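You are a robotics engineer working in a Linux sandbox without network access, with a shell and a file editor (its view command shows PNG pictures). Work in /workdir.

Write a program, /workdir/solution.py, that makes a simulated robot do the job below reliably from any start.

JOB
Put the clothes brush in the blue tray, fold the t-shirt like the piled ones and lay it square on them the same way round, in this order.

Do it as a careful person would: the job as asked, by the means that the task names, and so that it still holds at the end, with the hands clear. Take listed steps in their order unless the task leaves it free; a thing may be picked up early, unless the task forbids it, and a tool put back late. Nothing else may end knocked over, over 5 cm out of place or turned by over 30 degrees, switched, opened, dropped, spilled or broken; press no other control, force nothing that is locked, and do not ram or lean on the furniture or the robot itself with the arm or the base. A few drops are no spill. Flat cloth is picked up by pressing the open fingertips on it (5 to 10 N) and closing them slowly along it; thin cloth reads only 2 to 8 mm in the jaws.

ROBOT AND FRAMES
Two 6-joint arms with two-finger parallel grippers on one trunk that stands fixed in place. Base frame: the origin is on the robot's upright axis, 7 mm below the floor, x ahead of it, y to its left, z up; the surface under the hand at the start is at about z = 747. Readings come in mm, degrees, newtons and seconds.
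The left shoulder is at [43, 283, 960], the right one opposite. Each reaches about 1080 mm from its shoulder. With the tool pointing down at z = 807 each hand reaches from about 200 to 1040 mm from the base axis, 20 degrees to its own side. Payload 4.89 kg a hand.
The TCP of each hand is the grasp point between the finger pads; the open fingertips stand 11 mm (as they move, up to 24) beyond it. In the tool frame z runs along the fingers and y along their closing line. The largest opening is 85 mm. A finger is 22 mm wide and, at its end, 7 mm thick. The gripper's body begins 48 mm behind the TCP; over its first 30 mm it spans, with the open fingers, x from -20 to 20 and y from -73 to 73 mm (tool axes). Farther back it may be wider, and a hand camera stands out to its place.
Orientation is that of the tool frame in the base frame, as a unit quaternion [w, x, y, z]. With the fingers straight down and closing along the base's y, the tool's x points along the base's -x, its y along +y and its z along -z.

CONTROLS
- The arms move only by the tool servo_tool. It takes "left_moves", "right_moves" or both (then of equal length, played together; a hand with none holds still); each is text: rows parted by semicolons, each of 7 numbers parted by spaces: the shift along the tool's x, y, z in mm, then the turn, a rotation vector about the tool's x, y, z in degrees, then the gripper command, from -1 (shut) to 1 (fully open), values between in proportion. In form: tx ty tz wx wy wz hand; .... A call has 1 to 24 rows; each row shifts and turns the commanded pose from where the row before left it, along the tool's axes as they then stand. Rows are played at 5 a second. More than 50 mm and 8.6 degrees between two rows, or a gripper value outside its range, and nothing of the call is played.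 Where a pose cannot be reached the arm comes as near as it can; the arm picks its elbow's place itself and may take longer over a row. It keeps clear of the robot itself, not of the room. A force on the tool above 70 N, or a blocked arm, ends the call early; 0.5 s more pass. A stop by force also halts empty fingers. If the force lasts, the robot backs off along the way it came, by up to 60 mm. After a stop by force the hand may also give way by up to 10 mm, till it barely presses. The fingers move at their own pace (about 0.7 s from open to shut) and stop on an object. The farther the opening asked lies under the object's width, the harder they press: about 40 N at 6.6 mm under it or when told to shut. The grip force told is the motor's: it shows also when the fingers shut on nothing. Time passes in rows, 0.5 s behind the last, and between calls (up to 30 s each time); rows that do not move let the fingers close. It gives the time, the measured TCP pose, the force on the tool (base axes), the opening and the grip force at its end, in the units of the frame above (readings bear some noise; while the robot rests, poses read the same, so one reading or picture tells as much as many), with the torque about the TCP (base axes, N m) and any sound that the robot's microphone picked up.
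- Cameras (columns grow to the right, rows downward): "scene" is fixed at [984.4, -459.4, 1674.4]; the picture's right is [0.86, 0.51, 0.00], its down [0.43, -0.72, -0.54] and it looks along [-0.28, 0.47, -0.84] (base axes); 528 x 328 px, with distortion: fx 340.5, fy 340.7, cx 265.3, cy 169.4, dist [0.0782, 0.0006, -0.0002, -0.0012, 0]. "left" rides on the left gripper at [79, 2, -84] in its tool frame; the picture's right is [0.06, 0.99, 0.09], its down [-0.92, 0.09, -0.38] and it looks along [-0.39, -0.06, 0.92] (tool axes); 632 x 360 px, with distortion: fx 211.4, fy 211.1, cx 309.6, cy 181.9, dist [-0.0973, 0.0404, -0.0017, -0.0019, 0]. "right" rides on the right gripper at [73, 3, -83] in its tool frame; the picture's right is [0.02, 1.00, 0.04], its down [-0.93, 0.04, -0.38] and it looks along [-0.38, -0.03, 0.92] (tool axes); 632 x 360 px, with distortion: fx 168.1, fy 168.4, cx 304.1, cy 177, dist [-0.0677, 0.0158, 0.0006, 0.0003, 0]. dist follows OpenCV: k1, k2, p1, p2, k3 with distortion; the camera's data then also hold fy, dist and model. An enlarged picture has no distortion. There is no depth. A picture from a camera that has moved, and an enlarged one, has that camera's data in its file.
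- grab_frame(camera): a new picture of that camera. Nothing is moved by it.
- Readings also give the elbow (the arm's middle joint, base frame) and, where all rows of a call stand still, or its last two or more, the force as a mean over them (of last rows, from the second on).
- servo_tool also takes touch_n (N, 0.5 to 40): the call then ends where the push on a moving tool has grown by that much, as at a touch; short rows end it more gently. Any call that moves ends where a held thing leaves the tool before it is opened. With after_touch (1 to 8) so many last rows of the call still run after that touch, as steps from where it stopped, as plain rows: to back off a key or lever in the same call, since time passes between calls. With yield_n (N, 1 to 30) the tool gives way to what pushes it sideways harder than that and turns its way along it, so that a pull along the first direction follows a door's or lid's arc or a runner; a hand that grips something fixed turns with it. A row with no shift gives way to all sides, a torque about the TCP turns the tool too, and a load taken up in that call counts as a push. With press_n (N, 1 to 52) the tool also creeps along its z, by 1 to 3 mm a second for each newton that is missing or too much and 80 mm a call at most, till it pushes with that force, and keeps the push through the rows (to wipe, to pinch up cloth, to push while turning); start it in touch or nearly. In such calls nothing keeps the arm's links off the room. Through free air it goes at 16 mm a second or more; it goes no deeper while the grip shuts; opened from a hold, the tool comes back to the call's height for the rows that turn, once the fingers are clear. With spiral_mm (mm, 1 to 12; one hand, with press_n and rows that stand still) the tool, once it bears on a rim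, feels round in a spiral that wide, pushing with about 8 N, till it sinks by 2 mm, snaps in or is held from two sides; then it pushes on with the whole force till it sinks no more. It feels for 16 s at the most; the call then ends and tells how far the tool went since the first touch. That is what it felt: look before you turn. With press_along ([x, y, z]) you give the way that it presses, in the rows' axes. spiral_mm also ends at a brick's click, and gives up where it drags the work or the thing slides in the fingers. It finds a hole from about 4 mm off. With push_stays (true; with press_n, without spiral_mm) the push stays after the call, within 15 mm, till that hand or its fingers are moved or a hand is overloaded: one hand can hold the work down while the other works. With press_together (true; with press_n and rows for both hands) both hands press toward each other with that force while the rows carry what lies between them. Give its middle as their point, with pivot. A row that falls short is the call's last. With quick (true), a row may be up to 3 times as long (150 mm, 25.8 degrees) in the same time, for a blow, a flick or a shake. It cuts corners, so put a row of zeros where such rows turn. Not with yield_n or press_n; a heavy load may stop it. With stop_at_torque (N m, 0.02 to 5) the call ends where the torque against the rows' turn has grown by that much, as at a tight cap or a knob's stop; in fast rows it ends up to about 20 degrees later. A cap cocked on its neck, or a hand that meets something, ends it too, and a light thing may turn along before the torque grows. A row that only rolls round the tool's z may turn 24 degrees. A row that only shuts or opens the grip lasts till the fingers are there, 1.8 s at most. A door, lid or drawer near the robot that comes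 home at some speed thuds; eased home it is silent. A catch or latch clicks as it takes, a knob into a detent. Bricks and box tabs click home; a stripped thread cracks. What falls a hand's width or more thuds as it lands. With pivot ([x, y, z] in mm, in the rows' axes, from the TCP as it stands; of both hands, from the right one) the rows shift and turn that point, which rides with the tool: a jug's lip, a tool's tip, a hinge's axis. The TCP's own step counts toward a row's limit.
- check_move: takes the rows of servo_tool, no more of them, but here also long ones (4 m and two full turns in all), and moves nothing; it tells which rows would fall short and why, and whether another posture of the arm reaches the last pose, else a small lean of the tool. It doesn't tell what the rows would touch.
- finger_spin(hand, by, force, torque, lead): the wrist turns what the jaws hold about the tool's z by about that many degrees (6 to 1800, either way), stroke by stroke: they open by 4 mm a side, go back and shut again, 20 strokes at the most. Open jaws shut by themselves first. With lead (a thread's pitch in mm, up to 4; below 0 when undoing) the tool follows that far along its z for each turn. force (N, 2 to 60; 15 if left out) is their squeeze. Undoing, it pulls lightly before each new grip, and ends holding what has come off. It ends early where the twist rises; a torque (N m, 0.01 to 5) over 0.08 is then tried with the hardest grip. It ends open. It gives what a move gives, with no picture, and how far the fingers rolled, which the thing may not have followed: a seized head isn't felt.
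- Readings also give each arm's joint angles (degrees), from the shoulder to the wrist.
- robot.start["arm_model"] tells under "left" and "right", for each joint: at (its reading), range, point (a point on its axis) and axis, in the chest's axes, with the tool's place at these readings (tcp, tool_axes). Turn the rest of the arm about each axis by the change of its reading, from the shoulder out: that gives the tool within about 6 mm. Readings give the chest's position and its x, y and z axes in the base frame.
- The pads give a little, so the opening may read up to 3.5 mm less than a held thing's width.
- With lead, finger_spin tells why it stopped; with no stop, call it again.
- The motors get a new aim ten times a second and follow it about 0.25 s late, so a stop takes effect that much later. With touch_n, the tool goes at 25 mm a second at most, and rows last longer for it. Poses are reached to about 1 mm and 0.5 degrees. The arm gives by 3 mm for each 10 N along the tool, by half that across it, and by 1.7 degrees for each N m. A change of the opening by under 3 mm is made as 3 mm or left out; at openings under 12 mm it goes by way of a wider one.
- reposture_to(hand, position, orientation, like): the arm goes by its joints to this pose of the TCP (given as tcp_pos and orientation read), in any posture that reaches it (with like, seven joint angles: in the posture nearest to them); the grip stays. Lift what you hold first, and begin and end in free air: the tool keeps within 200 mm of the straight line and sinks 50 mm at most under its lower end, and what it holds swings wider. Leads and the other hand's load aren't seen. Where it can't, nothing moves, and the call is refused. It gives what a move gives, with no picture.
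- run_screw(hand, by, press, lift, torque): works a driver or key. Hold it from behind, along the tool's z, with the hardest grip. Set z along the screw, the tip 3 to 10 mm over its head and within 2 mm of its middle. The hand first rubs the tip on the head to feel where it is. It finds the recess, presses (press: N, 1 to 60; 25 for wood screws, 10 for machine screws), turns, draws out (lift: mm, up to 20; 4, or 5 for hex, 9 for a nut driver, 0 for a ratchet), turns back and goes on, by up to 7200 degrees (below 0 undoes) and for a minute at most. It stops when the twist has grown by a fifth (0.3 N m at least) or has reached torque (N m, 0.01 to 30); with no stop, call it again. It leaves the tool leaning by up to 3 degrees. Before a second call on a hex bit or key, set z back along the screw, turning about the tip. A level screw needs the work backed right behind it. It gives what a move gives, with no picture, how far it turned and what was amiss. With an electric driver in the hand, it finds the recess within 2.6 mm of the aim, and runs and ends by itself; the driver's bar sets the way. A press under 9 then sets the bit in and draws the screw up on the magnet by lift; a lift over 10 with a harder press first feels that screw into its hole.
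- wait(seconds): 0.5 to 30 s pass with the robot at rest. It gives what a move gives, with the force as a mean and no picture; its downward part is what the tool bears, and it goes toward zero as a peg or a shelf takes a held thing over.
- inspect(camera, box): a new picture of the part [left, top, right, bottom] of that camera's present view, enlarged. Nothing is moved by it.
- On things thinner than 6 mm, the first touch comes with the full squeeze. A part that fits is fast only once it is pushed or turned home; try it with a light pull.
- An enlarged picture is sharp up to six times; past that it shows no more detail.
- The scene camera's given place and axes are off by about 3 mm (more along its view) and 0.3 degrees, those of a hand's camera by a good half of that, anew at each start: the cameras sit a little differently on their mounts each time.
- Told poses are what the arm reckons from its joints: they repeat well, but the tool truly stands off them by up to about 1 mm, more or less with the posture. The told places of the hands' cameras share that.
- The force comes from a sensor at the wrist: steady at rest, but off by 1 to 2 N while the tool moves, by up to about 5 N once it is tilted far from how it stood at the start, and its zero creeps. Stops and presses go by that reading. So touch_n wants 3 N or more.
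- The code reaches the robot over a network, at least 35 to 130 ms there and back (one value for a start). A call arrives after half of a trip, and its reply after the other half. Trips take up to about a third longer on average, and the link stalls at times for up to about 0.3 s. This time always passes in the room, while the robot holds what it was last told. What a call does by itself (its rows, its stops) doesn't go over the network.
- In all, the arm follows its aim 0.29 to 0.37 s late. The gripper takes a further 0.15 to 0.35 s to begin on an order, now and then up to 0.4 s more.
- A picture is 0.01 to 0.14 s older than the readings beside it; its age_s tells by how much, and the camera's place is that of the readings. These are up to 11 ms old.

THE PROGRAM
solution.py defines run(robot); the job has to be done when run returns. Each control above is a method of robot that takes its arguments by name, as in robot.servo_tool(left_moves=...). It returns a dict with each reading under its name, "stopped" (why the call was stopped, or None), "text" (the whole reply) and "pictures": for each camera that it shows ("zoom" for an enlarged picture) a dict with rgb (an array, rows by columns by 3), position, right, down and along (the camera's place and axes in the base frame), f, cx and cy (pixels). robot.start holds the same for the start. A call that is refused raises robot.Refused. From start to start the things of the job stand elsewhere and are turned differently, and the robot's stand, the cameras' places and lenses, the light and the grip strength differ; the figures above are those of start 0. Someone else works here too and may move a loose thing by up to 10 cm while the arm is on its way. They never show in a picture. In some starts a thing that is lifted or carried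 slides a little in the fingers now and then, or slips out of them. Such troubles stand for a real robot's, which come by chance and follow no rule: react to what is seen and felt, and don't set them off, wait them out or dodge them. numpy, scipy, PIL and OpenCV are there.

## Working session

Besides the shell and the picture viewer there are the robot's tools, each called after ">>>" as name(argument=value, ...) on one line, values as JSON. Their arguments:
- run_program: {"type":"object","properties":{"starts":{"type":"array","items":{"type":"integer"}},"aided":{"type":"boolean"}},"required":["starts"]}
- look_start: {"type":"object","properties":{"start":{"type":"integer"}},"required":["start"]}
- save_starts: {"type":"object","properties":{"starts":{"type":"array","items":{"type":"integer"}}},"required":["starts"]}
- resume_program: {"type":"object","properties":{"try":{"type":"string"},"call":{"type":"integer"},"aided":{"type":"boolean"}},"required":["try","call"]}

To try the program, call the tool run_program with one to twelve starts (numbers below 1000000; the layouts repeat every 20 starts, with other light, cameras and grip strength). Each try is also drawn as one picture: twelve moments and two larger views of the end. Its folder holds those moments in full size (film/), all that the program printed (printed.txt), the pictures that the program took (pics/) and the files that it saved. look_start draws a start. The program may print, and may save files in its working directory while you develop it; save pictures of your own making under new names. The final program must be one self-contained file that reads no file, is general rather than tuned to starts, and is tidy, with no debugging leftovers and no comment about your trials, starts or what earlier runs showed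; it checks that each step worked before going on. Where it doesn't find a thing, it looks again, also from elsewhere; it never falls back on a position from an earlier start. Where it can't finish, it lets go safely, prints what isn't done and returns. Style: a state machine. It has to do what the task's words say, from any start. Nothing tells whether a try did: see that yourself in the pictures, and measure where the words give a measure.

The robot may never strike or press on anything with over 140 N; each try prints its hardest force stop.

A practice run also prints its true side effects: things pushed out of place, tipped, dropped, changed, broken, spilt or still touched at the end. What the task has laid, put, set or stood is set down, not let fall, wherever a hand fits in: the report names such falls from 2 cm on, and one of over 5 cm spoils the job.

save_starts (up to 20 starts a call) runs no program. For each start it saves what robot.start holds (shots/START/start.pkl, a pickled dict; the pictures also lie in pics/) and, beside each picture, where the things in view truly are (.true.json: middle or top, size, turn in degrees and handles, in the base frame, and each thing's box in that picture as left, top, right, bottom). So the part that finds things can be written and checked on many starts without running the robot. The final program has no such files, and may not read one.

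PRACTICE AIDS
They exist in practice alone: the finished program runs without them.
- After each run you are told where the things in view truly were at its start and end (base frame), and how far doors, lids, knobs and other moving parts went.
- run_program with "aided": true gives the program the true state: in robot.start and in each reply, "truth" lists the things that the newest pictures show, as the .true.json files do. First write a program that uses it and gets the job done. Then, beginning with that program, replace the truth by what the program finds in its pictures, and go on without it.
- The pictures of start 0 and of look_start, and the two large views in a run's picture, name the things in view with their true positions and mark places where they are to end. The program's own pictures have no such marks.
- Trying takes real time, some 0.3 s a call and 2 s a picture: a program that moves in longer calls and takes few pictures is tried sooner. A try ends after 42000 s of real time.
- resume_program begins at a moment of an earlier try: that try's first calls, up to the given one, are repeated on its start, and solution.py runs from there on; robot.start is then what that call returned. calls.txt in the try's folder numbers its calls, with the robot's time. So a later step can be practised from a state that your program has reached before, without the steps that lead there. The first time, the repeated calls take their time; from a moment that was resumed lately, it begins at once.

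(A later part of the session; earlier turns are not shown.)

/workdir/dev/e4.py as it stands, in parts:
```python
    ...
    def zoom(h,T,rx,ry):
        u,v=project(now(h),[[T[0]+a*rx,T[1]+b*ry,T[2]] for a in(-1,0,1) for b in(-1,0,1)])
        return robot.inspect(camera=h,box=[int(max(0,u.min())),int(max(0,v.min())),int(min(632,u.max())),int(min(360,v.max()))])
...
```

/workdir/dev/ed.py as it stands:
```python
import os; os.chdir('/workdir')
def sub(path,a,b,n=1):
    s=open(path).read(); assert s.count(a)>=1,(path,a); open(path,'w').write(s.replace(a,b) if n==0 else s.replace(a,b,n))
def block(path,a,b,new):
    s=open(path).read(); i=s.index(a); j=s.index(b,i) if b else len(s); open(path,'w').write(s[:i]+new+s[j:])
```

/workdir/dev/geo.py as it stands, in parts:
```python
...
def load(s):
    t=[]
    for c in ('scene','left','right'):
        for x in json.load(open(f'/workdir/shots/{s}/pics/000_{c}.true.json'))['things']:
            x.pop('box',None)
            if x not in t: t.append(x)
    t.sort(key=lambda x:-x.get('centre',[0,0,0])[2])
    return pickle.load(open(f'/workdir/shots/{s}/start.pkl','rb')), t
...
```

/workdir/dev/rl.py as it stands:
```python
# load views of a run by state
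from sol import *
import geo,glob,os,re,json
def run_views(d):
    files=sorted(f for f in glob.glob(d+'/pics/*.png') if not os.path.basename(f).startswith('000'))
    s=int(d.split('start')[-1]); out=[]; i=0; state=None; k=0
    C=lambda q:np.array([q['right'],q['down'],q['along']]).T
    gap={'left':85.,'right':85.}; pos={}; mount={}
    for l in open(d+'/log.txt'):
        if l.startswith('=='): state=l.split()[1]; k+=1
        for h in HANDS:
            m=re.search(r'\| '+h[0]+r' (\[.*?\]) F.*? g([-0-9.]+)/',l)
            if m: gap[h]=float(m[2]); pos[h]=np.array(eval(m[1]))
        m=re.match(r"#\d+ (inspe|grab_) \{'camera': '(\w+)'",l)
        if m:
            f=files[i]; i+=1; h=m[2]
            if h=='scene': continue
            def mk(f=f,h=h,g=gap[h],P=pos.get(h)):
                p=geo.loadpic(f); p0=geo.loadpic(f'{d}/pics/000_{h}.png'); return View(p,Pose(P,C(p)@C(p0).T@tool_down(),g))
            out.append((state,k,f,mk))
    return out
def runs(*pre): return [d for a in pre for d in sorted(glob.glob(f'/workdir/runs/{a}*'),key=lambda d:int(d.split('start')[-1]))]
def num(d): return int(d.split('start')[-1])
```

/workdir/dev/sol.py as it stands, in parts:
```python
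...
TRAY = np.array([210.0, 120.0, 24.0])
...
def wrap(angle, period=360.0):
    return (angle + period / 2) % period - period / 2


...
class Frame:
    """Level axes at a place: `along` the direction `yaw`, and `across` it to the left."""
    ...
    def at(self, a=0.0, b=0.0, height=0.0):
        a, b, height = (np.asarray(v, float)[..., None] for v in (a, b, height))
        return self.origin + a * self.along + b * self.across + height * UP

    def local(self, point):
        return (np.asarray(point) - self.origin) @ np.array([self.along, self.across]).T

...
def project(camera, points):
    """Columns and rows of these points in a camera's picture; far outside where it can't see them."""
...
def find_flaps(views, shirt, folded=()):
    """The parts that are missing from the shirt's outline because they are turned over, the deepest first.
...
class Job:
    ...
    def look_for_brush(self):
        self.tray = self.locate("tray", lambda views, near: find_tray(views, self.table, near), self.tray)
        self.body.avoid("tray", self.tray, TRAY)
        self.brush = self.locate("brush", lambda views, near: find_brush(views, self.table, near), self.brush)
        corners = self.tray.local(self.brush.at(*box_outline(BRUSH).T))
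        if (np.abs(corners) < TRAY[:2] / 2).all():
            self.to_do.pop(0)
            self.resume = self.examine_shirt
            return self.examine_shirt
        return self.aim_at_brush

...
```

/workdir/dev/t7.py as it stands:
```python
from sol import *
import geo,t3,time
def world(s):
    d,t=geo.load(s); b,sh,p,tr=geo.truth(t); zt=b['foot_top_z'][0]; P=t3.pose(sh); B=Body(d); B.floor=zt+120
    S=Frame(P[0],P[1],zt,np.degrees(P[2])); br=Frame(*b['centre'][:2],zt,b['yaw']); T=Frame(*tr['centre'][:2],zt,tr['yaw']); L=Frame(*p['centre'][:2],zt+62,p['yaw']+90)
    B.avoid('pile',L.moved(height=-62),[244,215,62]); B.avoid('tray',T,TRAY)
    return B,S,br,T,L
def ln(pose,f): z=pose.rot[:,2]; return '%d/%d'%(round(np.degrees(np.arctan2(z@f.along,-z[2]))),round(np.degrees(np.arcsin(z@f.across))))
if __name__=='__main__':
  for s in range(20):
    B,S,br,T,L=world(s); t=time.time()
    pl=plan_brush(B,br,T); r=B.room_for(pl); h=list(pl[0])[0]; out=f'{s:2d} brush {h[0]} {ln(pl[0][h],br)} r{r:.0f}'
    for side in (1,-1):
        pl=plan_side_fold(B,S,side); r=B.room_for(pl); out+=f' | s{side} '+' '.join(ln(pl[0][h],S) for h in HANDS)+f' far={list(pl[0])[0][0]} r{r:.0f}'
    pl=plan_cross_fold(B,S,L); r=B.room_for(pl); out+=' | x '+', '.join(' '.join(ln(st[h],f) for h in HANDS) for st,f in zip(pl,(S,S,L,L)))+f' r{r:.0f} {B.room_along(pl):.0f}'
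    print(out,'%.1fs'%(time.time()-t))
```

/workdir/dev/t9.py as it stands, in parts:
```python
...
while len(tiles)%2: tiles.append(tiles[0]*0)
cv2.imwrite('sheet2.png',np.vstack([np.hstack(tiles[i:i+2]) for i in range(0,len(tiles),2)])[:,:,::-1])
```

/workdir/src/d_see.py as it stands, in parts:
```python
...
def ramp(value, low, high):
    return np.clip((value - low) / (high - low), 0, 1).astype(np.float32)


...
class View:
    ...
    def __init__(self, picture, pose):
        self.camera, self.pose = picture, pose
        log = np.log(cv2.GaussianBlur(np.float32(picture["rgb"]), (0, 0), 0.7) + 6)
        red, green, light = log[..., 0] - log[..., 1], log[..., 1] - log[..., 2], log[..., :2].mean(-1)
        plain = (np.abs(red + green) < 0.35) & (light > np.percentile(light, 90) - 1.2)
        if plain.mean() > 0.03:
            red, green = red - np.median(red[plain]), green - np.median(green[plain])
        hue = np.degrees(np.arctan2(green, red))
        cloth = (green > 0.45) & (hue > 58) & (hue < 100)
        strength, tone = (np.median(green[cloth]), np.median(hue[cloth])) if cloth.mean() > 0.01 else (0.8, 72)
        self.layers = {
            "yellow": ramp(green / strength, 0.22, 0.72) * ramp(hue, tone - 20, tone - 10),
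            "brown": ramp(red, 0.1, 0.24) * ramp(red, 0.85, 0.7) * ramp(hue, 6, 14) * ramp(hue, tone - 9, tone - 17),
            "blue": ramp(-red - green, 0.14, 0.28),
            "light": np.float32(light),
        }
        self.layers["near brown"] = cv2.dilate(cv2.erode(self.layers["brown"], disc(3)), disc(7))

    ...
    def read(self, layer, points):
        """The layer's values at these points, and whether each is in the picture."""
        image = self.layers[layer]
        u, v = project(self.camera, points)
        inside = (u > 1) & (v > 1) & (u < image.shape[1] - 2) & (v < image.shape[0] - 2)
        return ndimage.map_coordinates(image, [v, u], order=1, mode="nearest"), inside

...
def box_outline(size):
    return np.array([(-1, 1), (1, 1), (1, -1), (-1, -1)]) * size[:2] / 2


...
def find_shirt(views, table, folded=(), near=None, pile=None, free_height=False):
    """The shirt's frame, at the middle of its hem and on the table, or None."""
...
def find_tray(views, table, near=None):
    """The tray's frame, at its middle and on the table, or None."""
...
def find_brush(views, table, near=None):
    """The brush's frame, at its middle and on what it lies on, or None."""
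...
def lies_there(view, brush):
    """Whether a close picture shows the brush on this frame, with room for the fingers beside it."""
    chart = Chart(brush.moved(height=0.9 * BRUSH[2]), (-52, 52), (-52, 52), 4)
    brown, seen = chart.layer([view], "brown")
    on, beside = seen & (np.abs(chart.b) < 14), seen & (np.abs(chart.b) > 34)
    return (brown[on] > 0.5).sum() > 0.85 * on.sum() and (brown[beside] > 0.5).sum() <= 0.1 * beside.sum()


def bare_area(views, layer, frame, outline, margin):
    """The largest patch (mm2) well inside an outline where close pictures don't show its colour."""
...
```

```bash
cd /workdir/dev; python3 - <<'EOF'
from ed import *
sub('src/d_see.py',"""        if plain.mean() > 0.03:
            red, green = red - np.median(red[plain]), green - np.median(green[plain])
""","""        if plain.mean() > 0.03:
            table = plain & (red + green <= np.median((red + green)[plain]))  # bluer than the floor
            red, green = red - np.median(red[table]), green - np.median(green[table])
""")
sub('src/d_see.py','''"brown": ramp(red, 0.1, 0.24) * ramp(red, 0.85, 0.7) * ramp(hue, 6, 14) * ramp(hue, tone - 9, tone - 17),''',
'''"brown": ramp(red, 0.12, 0.24) * ramp(red, 0.7, 0.58) * ramp(hue, -12, -2) * ramp(hue, tone - 7, tone - 15),''')
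sub('src/d_see.py','ramp(-red - green, 0.14, 0.28)','ramp(-red - green, 0.03, 0.15)')
EOF
cd ..; ./build.sh dev/hook.py dev/full.py; cd dev; cat > t13.py <<'EOF'
from rl import *
from t7 import world
import sys
from multiprocessing import Pool
def err(f,t): return '   NONE    ' if f is None else '%3.0f %3.0f %3.0f'%(*t.local(f.origin),wrap(f.yaw-t.yaw,180))
def one(d):
    s=num(d); B,S,br,T,L=world(s%20)
    zt=float(re.findall(r'table ([0-9.]+)',open(d+'/log.txt').read())[-1])
    V=run_views(d); G=lambda st:[v[3] for v in V if v[0]==st]
    sv=[m() for m in G('survey')[:2]]; out=f'{s} T '+err(find_tray(sv,zt),T)+'|'+err(find_tray([G('look_for_brush')[0]()],zt,T.origin),T)
    out+=' B '+err(find_brush(sv,zt),br)+'|'+err(find_brush([G('look_for_brush')[1]()],zt,br.origin),br)
    if G('aim_at_brush'): out+='|'+err(find_brush([G('aim_at_brush')[0]()],zt,br.origin),br)
    if G('grasp_brush'): out+=' lies %d'%lies_there(G('grasp_brush')[0](),Frame(*br.origin[:2],zt,br.yaw))
    if G('carry_brush'): out+=' bare %d'%bare_area([G('carry_brush')[-1]()],'blue',Frame(*T.origin[:2],zt+19,T.yaw),box_outline(TRAY),10)
    if G('aim_at_brush'): out+=' end T '+err(find_tray([G('look_for_brush')[-2]()],zt,T.origin),T)+' B '+err(find_brush([G('look_for_brush')[-1]()],zt,T.origin),T)
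    out+=' S '+err(find_shirt(sv,zt),S)
    return out
if __name__=='__main__':
    with Pool(4) as p:
        for o in p.map(one,runs(*sys.argv[1:])): print(o)
EOF
nproc; time python3 t13.py 017 021
```

```text
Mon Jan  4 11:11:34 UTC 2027
2
401 T  -3  -2   0|  1  -1   0 B  -0  -3  -1| -1  -3  -1 S  -3  -5   0
402 T  -4  -3  -1|  1   1  -0 B  -3   2   0| -1   0   0|  2  -1   0 lies 1 bare 0 end T   0   1  -0 B   1   2  -1 S  -2  -0   0
404 T   4   2   1|  4   1   1 B   1  -1   0|  1  -1   0| -2   2   0 lies 1 bare 0 end T   3   2  -0 B   9  -0  -1 S   1  -1  -0
405 T   5  -5   0|  1  -0  -0 B  -2   2  -1| -0   3   0|  1  -1  -1 lies 1 bare 0 end T   1  -0  -0 B   2   0  -0 S  -4   1   1
406 T  -4  -3  -0| -2  -0  -0 B  -4  -1   0| -1   1  -0|  1   2  -1 lies 1 bare 0 end T  -2  -0  -0 B  -3  -2  -0 S  -4   3  -0
408 T   1  -2   0|  1   2   1 B  -5  -5   1| -3  -3  -0|  2  -2   0 lies 1 bare 0 end T   1   3   1 B   5   3   1 S   2  -5   0
409 T   3  -6   0| -2  -3   0 B  -5   6  -1| -2   5   0| -1   0   0 lies 1 bare 0 end T  -1  -2   0 B  -4  -7  -0 S  -6  -0   0
411 T  -1  -6   0|  1  -3   0 B  -3  -0   0| -1   0   1| -1  -2   0 lies 1 bare 0 end T   1  -3   0 B   0  -8  -0 S  -2  -3   0
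412 T   1   2  -0|  1   2  -1 B  -4   1   0| -2   2   0|  2   1   0 lies 1 bare 0 end T   0   2  -1 B   0   5  -1 S  -1   3  -0
413 T  -1  -5  -0|  2  -3  -0 B  -4   2   0| -2   1  -0| -0  -2   0 end T   2  -4  -0 B    NONE     S  -4  -1   0
415 T   0  -8  -1|  1   1  -0 B  -2  -3   1| -2  -2   1|  3  -1   1 lies 1 bare 0 end T   1   1  -0 B  -4   2  -1 S  -1  -5   0
416 T  -4  -2  -0| -1  -2  -0 B  -2   1   0| -1   2  -0| -1   2   0 lies 1 bare 0 end T  -1  -2  -0 B  -5  -5  -0 S  -1   3  -0
421 T  -2  -4   0| -1  -1   0 B  -4  -1  -1| -3  -1  -1| -4   0  -1 lies 1 bare 0 end T  -1  -1   0 B   0   1  -0 S  -3  -0   0
422 T  -1   0  -2|  1   3  -1 B   0   0   0|  0   0  -0 S  -1   0  -0
423 T  -3  -0   0| -1  -2   0 B  -2  -1  -1|  0  -2  -1| -1  -0   0 lies 1 bare 0 end T  -0  -1   0 B   6  -5   0 S  -2  -0  -0
425 T   3  -3   1| -0   3  -0 B   0  -0  -1|  3   7   0 S  -1   2   1
428 T   2  -5   0| -0  -1   1 B  -1   3   1| -1   3   0| -0  -1   0 lies 1 bare 0 end T  -0  -1   1 B  -0  -2   1 S  -0  -0   0
429 T  -3  -2   0|  0  -2   0 B  -0   1   1|  0   1  -0|  2   2  -1 lies 1 bare 0 end T   0  -2   0 B   1  -3   1 S  -2  -2   0
430 T  -2  -3  -1| -0  -0  -1 B   0  -1   0|  0  -0   0|  0  -0   0 lies 1 bare 0 end T  -0  -1  -1 B  -0  -2   0 S  -0   3  -0
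431 T   0  -2  -0|  0  -1   0 B  -2  -2   1| -2  -2   0| -1  -0   0 lies 1 bare 0 end T   0  -1  -0 B  -3  -4  -0 S  -0  -1  -0
433 T   1  -4  -0|  0   1  -0 B  -5   1   0| -3   1  -0| -1   0  -0 lies 1 bare 0 end T  -0   1  -0 B  -6   1  -1 S   1  -0   0
435 T  -1 -12  -1|  0   2  -0 B  -3  -2   1| -2  -1   1|  4  -1   1 lies 1 bare 0 end T   1   2  -0 B   4   4  -0 S   0  -4   0
437 T   1  -6  -1|  0  -0  -0 B  -2   1   1| -1   1   0|  1   1   1 lies 1 bare 0 end T   0   0  -0 B  -2   2  -0 S  -2   0   0
438 T  -3 -11  -0|  1  -2   0 B  -2  -1   1| -2   1   0| -2   1   1 lies 1 bare 0 end T   0  -2   0 B   5  -6   1 S  -2  -3   0
real	0m7.167s
user	0m13.281s
sys	0m0.501s
```

```bash
cd /workdir/dev; cat > ex.py <<'EOF'
# usage: ex.py RUN... : rectified examine_shirt views
from rl import *
import sys
rows=[]
for d in runs(*sys.argv[1:]):
    V=[v for v in run_views(d) if v[0]=='examine_shirt']
    fr=[Frame(*map(float,m)) for m in re.findall(r'=> examine_shirt shirt \((\S+) (\S+) (\S+) (\S+)\)',open(d+'/log.txt').read())]
    ks=sorted({v[1] for v in V})
    for k,S in zip(ks,fr):
        vs=[v[3]() for v in V if v[1]==k][:2]
        A,B=np.meshgrid(np.arange(540,-40,-1.45),np.arange(320,-320,-1.45),indexing='ij'); P=S.at(A,B,5)
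        ims=[]
        for v in vs:
            u,w=project(v.camera,P); im=cv2.remap(v.camera['rgb'],u.astype('f4'),w.astype('f4'),2).astype('f4'); ims.append(im*210/np.percentile(im[...,0],90))
        im=np.clip(np.where((B>0)[...,None],ims[0],ims[1]),0,255).astype('u1').copy()
        cv2.putText(im,f'{num(d)} {k}',(3,14),0,.5,(255,255,255),1); rows.append(im)
n=4
while len(rows)%n: rows.append(rows[0]*0)
cv2.imwrite('sheet2.png',np.vstack([np.hstack(rows[i:i+n]) for i in range(0,len(rows),n)])[:,:,::-1])
EOF
python3 ex.py 021_start430; grep -v fit_out ../runs/021_start430/notes.txt | tr '\n' ' '; python3 - <<'EOF'
import json
for t in json.load(open('/workdir/shots/10/pics/000_scene.true.json')):
    if t['name']=='yellow t-shirt': print(t)
EOF
```

```text
== survey    ~ find_print (364 425 796 -2.8) == feel_table == look_for_brush == aim_at_brush == grasp_brush == carry_brush    ~ bare_area 0 == set_brush_down == look_for_brush == examine_shirt    ~ find_flaps [(72, 5985)] == stroke_flap == examine_shirt    ~ find_flaps [(53, 4365)] == stroke_flap == examine_shirt    ~ find_flaps [(72, 5598)] == stroke_flap == examine_shirt    ~ find_flaps [(71, 5571)] == fold_side    ~ bare_area 2691 == recover == examine_shirt    ~ find_flaps [(71, 5535)] == fold_side    ~ bare_area 2673 == recover == examine_shirt    ~ find_flaps [(71, 5526)] == fold_side    ~ bare_area 2673 == recover == examine_shirt    ~ find_flaps [(71, 5526)] == fold_side    ~ bare_area 2691 == examine_shirt    ~ sticking_out 0 == fold_side    ~ bare_area 0 == examine_shirt    ~ sticking_out 0    ~ sticking_out 0 == examine_pile    ~ find_print (363 425 782 -3.4) == lift_strip    ~ bare_area 0 == lay_strip    ~ find_print (363 425 791 -3.7) == pat_sides == check_pile    ~ find_print (357 419 796 -2.4)    ~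 top_layer (array([-142., -106.]), array([104., 114.])) == finish Traceback (most recent call last):
  File "<stdin>", line 3, in <module>
TypeError: string indices must be integers, not 'str'
```

View /workdir/dev/sheet2.png

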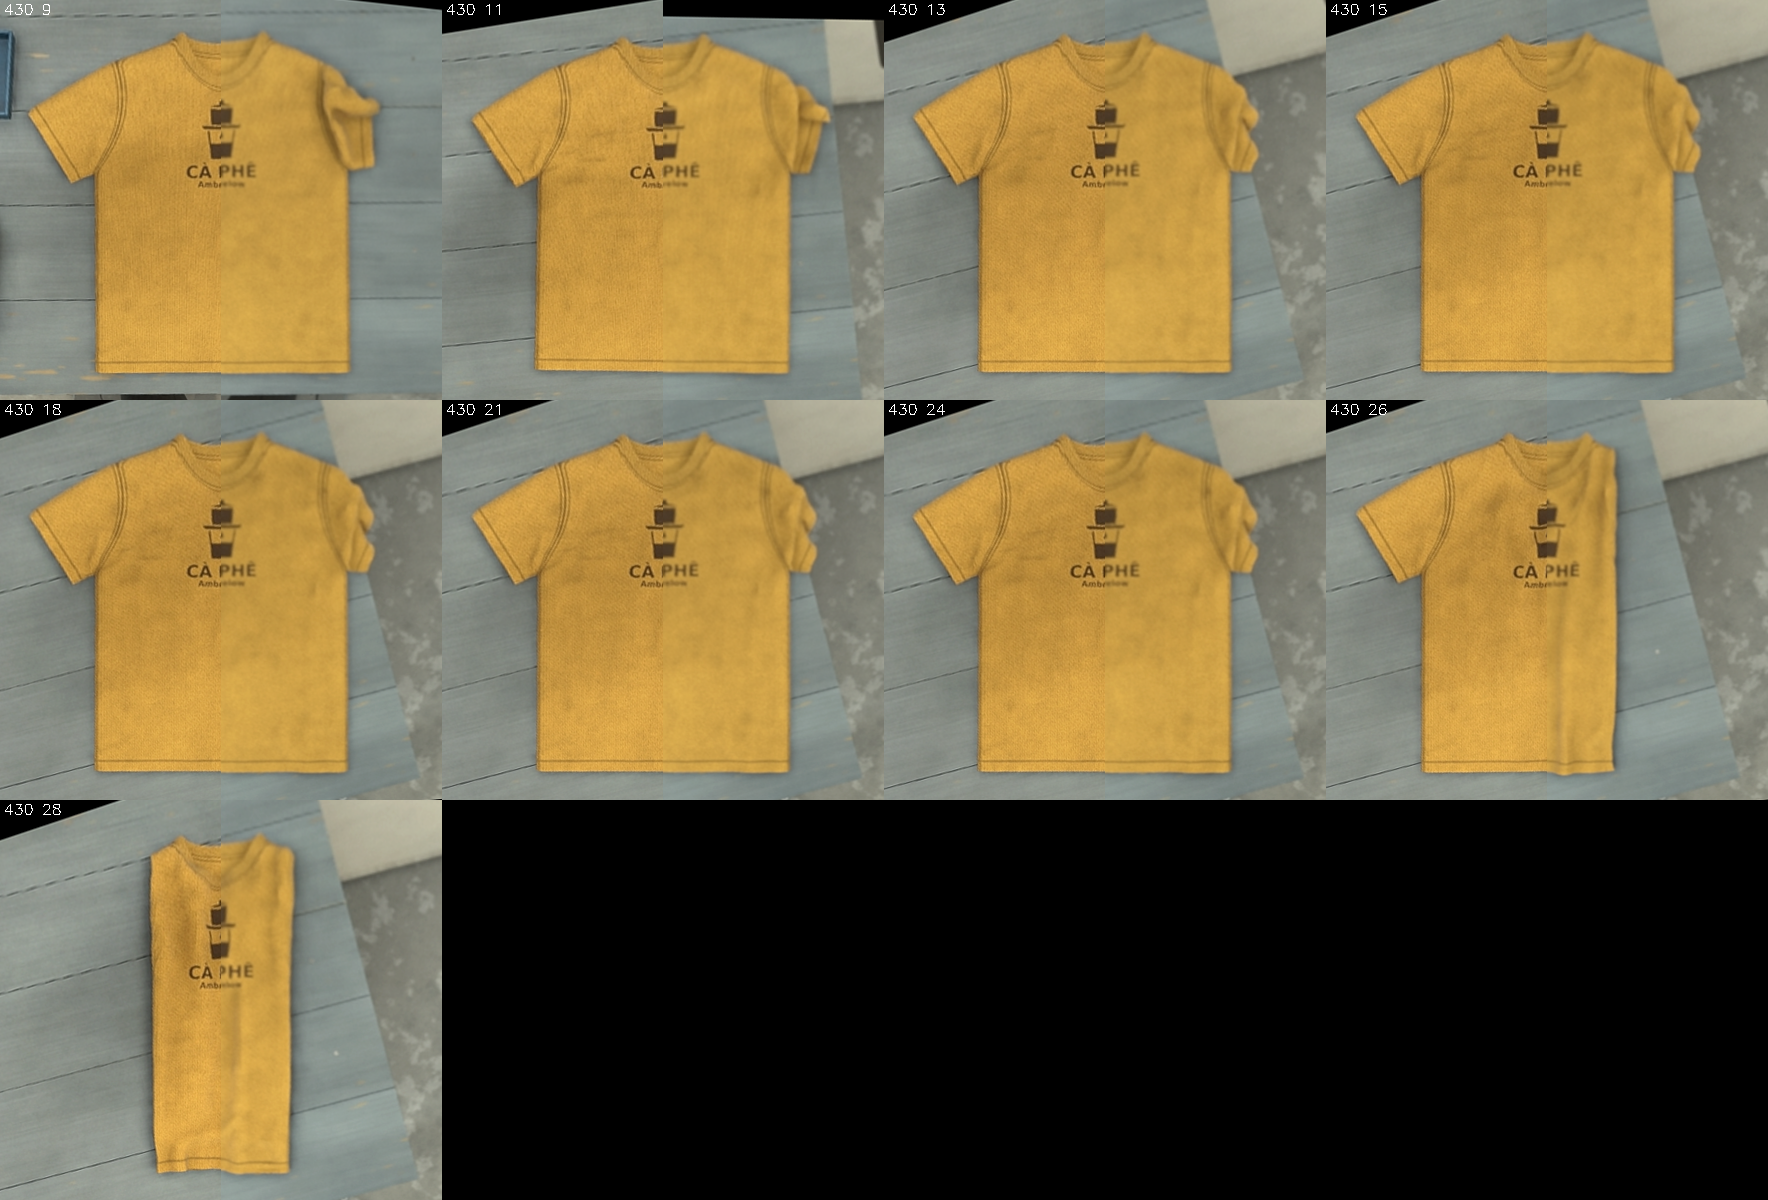

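```bash
cd /workdir/dev; cat > t14.py <<'EOF'
from rl import *
import sys
rows=[]; seen=set()
for d in sorted(runs('017','021'),key=lambda d:num(d)%20):
    log=open(d+'/log.txt').read()
    zt=float(re.findall(r'table ([0-9.]+)',log)[-1])
    vs=[v[3]() for v in run_views(d) if v[0]=='survey'][:2]
    S=find_shirt(vs,zt); F=find_flaps(vs,S)
    fr=[Frame(*map(float,m)) for m in re.findall(r'=> examine_shirt shirt \((\S+) (\S+) (\S+) (\S+)\)',log)]
    ns=log.count('== stroke_flap')
    print(num(d)%20,num(d),[(S.local(f.tip).round().tolist(),'lies',S.local(f.crease.at(-f.depth)).round().tolist(),round(f.depth),int(f.area)) for f in F[:1]],'strokes',ns, 'moved', (fr[0].local(fr[ns].at(250))-[250,0]).round() if ns else '', round(fr[ns].yaw-fr[0].yaw) if ns else '')
    if num(d)%20 in seen or not F: continue
    seen.add(num(d)%20)
    A,B=np.meshgrid(np.arange(540,-40,-1.8),np.arange(320,-320,-1.8),indexing='ij'); P=S.at(A,B,5)
    ims=[]
    for v in vs:
        u,w=project(v.camera,P); im=cv2.remap(v.camera['rgb'],u.astype('f4'),w.astype('f4'),2).astype('f4'); ims.append(im*210/np.percentile(im[...,0],90))
    im=np.clip(np.where((B>0)[...,None],ims[0],ims[1]),0,255).astype('u1').copy()
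    cv2.putText(im,f'{num(d)%20}',(3,14),0,.5,(255,255,255),1); rows.append(im)
n=5
while len(rows)%n: rows.append(rows[0]*0)
cv2.imwrite('sheet2.png',np.vstack([np.hstack(rows[i:i+n]) for i in range(0,len(rows),n)])[:,:,::-1])
EOF
python3 t14.py
```

```text
1 401 [([373.0, 277.0], 'lies', [279.0, 82.0], 110, 12816)] strokes 0 moved  
1 421 [([373.0, 277.0], 'lies', [276.0, 83.0], 110, 13140)] strokes 1 moved [ 1. -0.] 0
2 402 [([362.0, -274.0], 'lies', [404.0, -170.0], 57, 5688)] strokes 1 moved [ 1. -2.] -1
2 422 [([362.0, -274.0], 'lies', [405.0, -171.0], 57, 5697)] strokes 0 moved  
3 423 [([372.0, -278.0], 'lies', [335.0, -79.0], 102, 10287)] strokes 1 moved [-1. -1.] 0
4 404 [([5.0, 177.0], 'lies', [123.0, 66.0], 83, 6885)] strokes 1 moved [-1.  0.] 0
5 405 [([481.0, 70.0], 'lies', [373.0, 52.0], 56, 6210)] strokes 1 moved [-0.  0.] 0
5 425 [([491.0, 59.0], 'lies', [373.0, 35.0], 61, 9414)] strokes 0 moved  
6 406 [([5.0, -177.0], 'lies', [64.0, -124.0], 41, 1710)] strokes 0 moved  
8 408 [([373.0, -277.0], 'lies', [263.0, -84.0], 113, 14256)] strokes 1 moved [-1.  0.] 0
8 428 [([373.0, -277.0], 'lies', [262.0, -83.0], 113, 14463)] strokes 1 moved [-0.  0.] 0
9 409 [([372.0, 278.0], 'lies', [317.0, 67.0], 110, 11781)] strokes 1 moved [0. 1.] 0
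9 429 [([372.0, 278.0], 'lies', [318.0, 71.0], 108, 11394)] strokes 1 moved [-0. -1.] 0
10 430 [([371.0, -277.0], 'lies', [350.0, -139.0], 71, 5994)] strokes 3 moved [  43. -136.] -14
11 411 [([5.0, -177.0], 'lies', [153.0, -29.0], 106, 11205)] strokes 1 moved [-33. -27.] 1
11 431 [([5.0, -177.0], 'lies', [152.0, -32.0], 105, 11052)] strokes 1 moved [-53. -44.] 1
12 412 [] strokes 0 moved  
13 413 [([373.0, -277.0], 'lies', [277.0, -111.0], 97, 10854)] strokes 0 moved  
13 433 [([373.0, -277.0], 'lies', [276.0, -112.0], 97, 10881)] strokes 1 moved [-1. -0.] 0
15 415 [([3.0, 174.0], 'lies', [166.0, 95.0], 91, 10899)] strokes 1 moved [-2.  1.] 0
15 435 [([3.0, 174.0], 'lies', [165.0, 95.0], 91, 10836)] strokes 1 moved [-1.  0.] 0
16 416 [([3.0, -174.0], 'lies', [174.0, -82.0], 98, 11817)] strokes 1 moved [-0.  0.] 0
17 437 [] strokes 0 moved  
18 438 [] strokes 0 moved  
```

View /workdir/dev/sheet2.png

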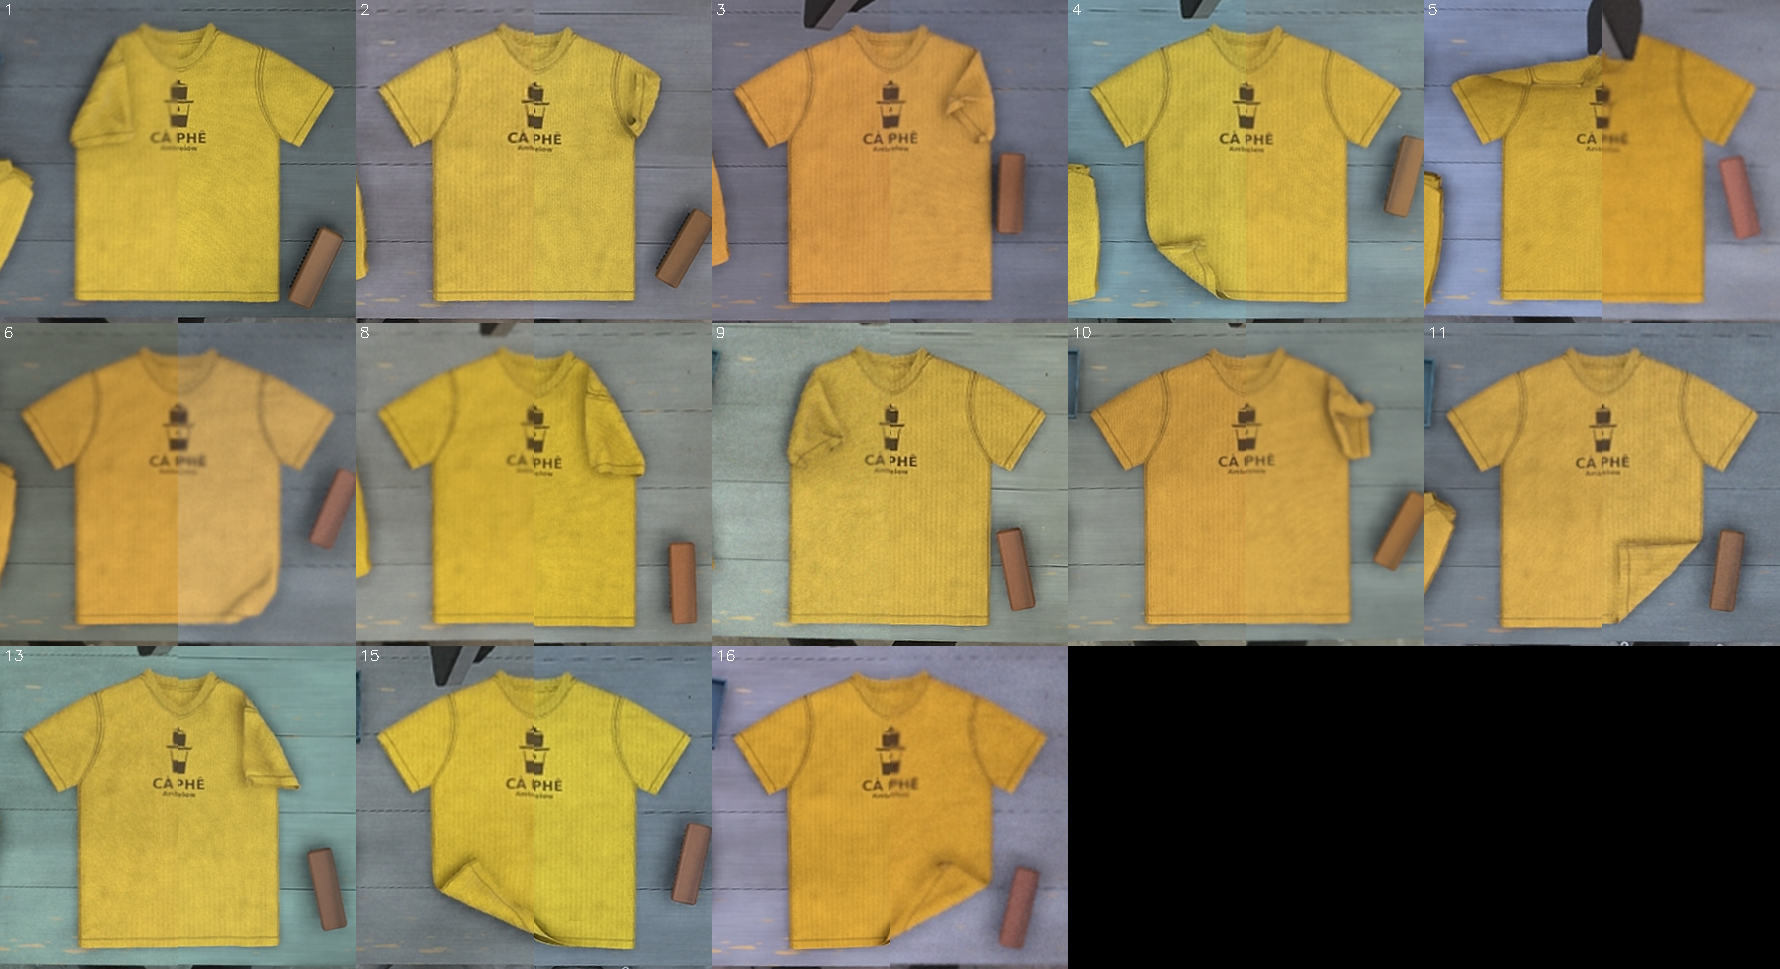

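```bash
cd /workdir; for s in 421 431 430; do sed -n '/== lift_strip/,/== pat_sides/p' runs/021_start$s/log.txt | grep -v '^     [TP]' | cut -c1-210 | sed 's/real=[0-9]* //'; done | grep -v 'grab_\|@@'; cd dev; python3 - <<'EOF'
import cv2,glob,numpy as np
T=[]
for s in (421,438,433,430):
    f=sorted(glob.glob(f'/workdir/runs/021_start{s}/pics/*zoom.png'))[-1]; im=cv2.imread(f); T.append(cv2.resize(im,(792,492),interpolation=cv2.INTER_CUBIC))
cv2.imwrite('sheet2.png',np.vstack([np.hstack(T[:2]),np.hstack(T[2:])]))
EOF
```

```text
== lift_strip
#87 servo  t=131.1 | l [468.2,-35.9,803.8] F[0.5,0.7,2.2] g69.9/0.0 | r [464.6,-142.4,800.9] F[1.2,1.2,0.4] g70.3/0.0 
#91 servo  t=132.7 | l [468.6,-35.7,763.5] F[-0.2,1.2,1.4] g69.9/0.1 | r [464.8,-142.5,760.6] F[1.2,1.0,0.5] g70.3/0.0 
#92 servo {'press_n': 8} t=137.7 | l [468.2,-37.0,762.9] F[-1.1,0.0,8.9] g8.0/16.0 | r [464.4,-141.2,763.2] F[-1.1,1.8,11.9] g8.4/19.0 
#93 servo  t=141.8 | l [652.9,-34.9,1078.3] F[-0.2,0.2,0.6] g7.6/15.5 | r [649.3,-148.2,1077.1] F[0.9,2.1,-0.6] g7.6/16.7 
#94 servo  t=145.6 | l [494.1,329.9,1080.9] F[-0.4,0.3,1.5] g7.6/14.9 | r [450.0,226.9,1074.8] F[1.1,1.3,0.2] g7.6/16.6 
   => lift_strip shirt (222 -84 734 -0.7) pile (394 314 796 -23.0) tray (641 347 734 73.3) brush (642 345 734 73.3) table 734.0
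== lay_strip
#97 servo  t=150.0 | l [332.1,399.5,854.6] F[0.2,-0.2,1.8] g7.6/15.1 | r [294.7,292.1,845.8] F[1.5,2.0,0.5] g7.6/16.4 
#98 servo {'touch_n': 4} t=152.0 | l [332.1,399.2,839.8] F[0.0,-0.6,2.2] g7.6/15.3 | r [295.2,292.6,832.0] F[0.9,2.1,2.7] g7.6/16.7 stopped in row 7 (right hand): the force on the tool changed by as m
#99 servo  t=153.5 | l [332.0,398.9,839.9] F[0.5,0.1,1.5] g31.5/0.1 | r [294.9,291.9,832.5] F[0.5,2.1,2.7] g31.9/0.2 
#100 servo  t=154.9 | l [331.6,398.7,909.6] F[0.4,0.1,1.3] g31.5/0.0 | r [294.9,291.8,902.2] F[1.0,1.2,-0.6] g31.5/0.1 
   => lay_strip shirt (222 -84 734 -0.7) pile (394 314 796 -23.0) tray (641 347 734 73.3) brush (642 345 734 73.3) table 734.0
== pat_sides
== lift_strip
#138 servo  t=205.9 | l [459.7,25.3,807.1] F[-0.5,0.4,0.1] g69.9/0.0 | r [462.2,-97.7,805.0] F[1.0,0.4,0.2] g69.9/0.0 
#142 servo  t=207.4 | l [460.4,24.5,766.9] F[-0.6,0.3,0.3] g69.9/0.1 | r [462.2,-97.6,764.5] F[1.2,-0.6,0.1] g69.9/0.1 
#143 servo {'press_n': 8} t=211.9 | l [460.7,23.0,766.7] F[-1.2,-1.2,7.7] g7.3/29.4 | r [463.1,-96.1,766.0] F[3.1,1.4,10.1] g7.3/23.3 
#144 servo  t=216.1 | l [646.7,31.7,1077.4] F[-0.6,-0.7,-0.8] g6.8/29.4 | r [647.9,-97.3,1078.5] F[0.7,0.5,-1.1] g7.3/23.8 
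#145 servo  t=220.9 | l [528.0,438.1,1079.8] F[-1.2,-0.9,-0.5] g6.8/29.4 | r [470.8,320.4,1079.1] F[1.6,1.0,-0.7] g7.3/23.3 
   => lift_strip shirt (217 -42 737 1.4) pile (421 417 797 -24.8) tray (690 428 737 85.0) brush (688 431 737 84.8) table 736.5
== lay_strip
#148 servo  t=225.3 | l [377.1,509.0,850.0] F[-1.6,0.7,-0.4] g6.8/29.5 | r [313.6,392.1,851.2] F[3.0,1.4,-0.1] g7.3/23.8 
#149 servo {'touch_n': 4} t=227.2 | l [377.3,509.2,834.5] F[-2.1,0.9,2.2] g6.8/29.0 | r [313.8,392.3,836.3] F[2.1,2.0,1.1] g7.3/23.2 stopped in row 7 (left hand): the force on the tool changed by as m
#150 servo  t=229.7 | l [377.3,509.5,834.9] F[-2.0,1.8,2.3] g31.3/0.1 | r [313.6,392.2,836.7] F[0.2,0.3,1.0] g31.3/0.0 
#151 servo  t=231.0 | l [377.2,509.4,904.3] F[-1.2,2.6,-0.6] g30.8/0.1 | r [314.0,392.4,906.3] F[1.2,-1.1,-0.7] g31.3/0.0 
   => lay_strip shirt (217 -42 737 1.4) pile (421 417 797 -24.8) tray (690 428 737 85.0) brush (688 431 737 84.8) table 736.5
== pat_sides
== lift_strip
#135 servo  t=186.8 | l [554.2,-102.9,809.2] F[-0.7,-0.3,-0.2] g69.9/0.1 | r [529.3,-205.2,809.0] F[-0.4,0.1,-0.4] g70.5/0.2 
#139 servo  t=188.6 | l [554.3,-103.7,769.2] F[-0.8,0.1,0.3] g69.9/0.1 | r [529.5,-205.4,769.8] F[-1.4,0.1,0.1] g70.5/0.2 
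#140 servo {'press_n': 8} t=193.4 | l [554.5,-105.7,768.3] F[-0.9,-0.4,8.5] g8.1/17.1 | r [531.0,-201.9,767.9] F[-1.1,0.7,10.4] g6.8/18.7 
#141 servo  t=197.6 | l [728.9,-137.1,1076.6] F[-0.9,-1.6,-0.4] g7.5/17.7 | r [711.3,-251.5,1076.4] F[-0.9,1.9,-1.4] g6.8/17.6 
#142 servo  t=203.8 | l [447.8,468.9,1079.4] F[-0.8,-1.5,-0.3] g7.5/16.9 | r [444.4,353.5,1078.1] F[-1.3,1.5,-0.8] g6.8/18.1 
   => lift_strip shirt (302 -102 739 -12.1) pile (361 419 797 -3.4) tray (667 399 739 89.4) brush (666 399 739 90.0) table 738.7
== lay_strip
#145 servo  t=209.2 | l [286.5,478.0,846.2] F[-1.7,-2.3,-0.1] g7.3/16.3 | r [279.4,363.0,846.4] F[0.3,-2.3,-0.9] g6.8/17.6 
#146 servo {'touch_n': 4} t=210.8 | l [287.0,477.8,837.2] F[-1.9,-1.1,1.6] g7.3/15.8 | r [279.7,363.6,837.4] F[-0.5,-2.4,0.9] g6.8/17.6 stopped in row 5 (left hand): the force on the tool changed by a
#147 servo  t=212.4 | l [286.7,478.6,837.3] F[-3.3,-2.4,2.8] g31.7/0.1 | r [279.4,363.5,837.8] F[-0.8,-2.5,1.9] g31.2/0.1 
#148 servo  t=213.8 | l [286.7,478.2,906.8] F[-1.8,-1.4,-0.2] g31.2/0.0 | r [279.8,363.2,906.6] F[-0.1,-2.9,-1.0] g30.7/0.0 
   => lay_strip shirt (302 -102 739 -12.1) pile (361 419 797 -3.4) tray (667 399 739 89.4) brush (666 399 739 90.0) table 738.7
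== pat_sides
```

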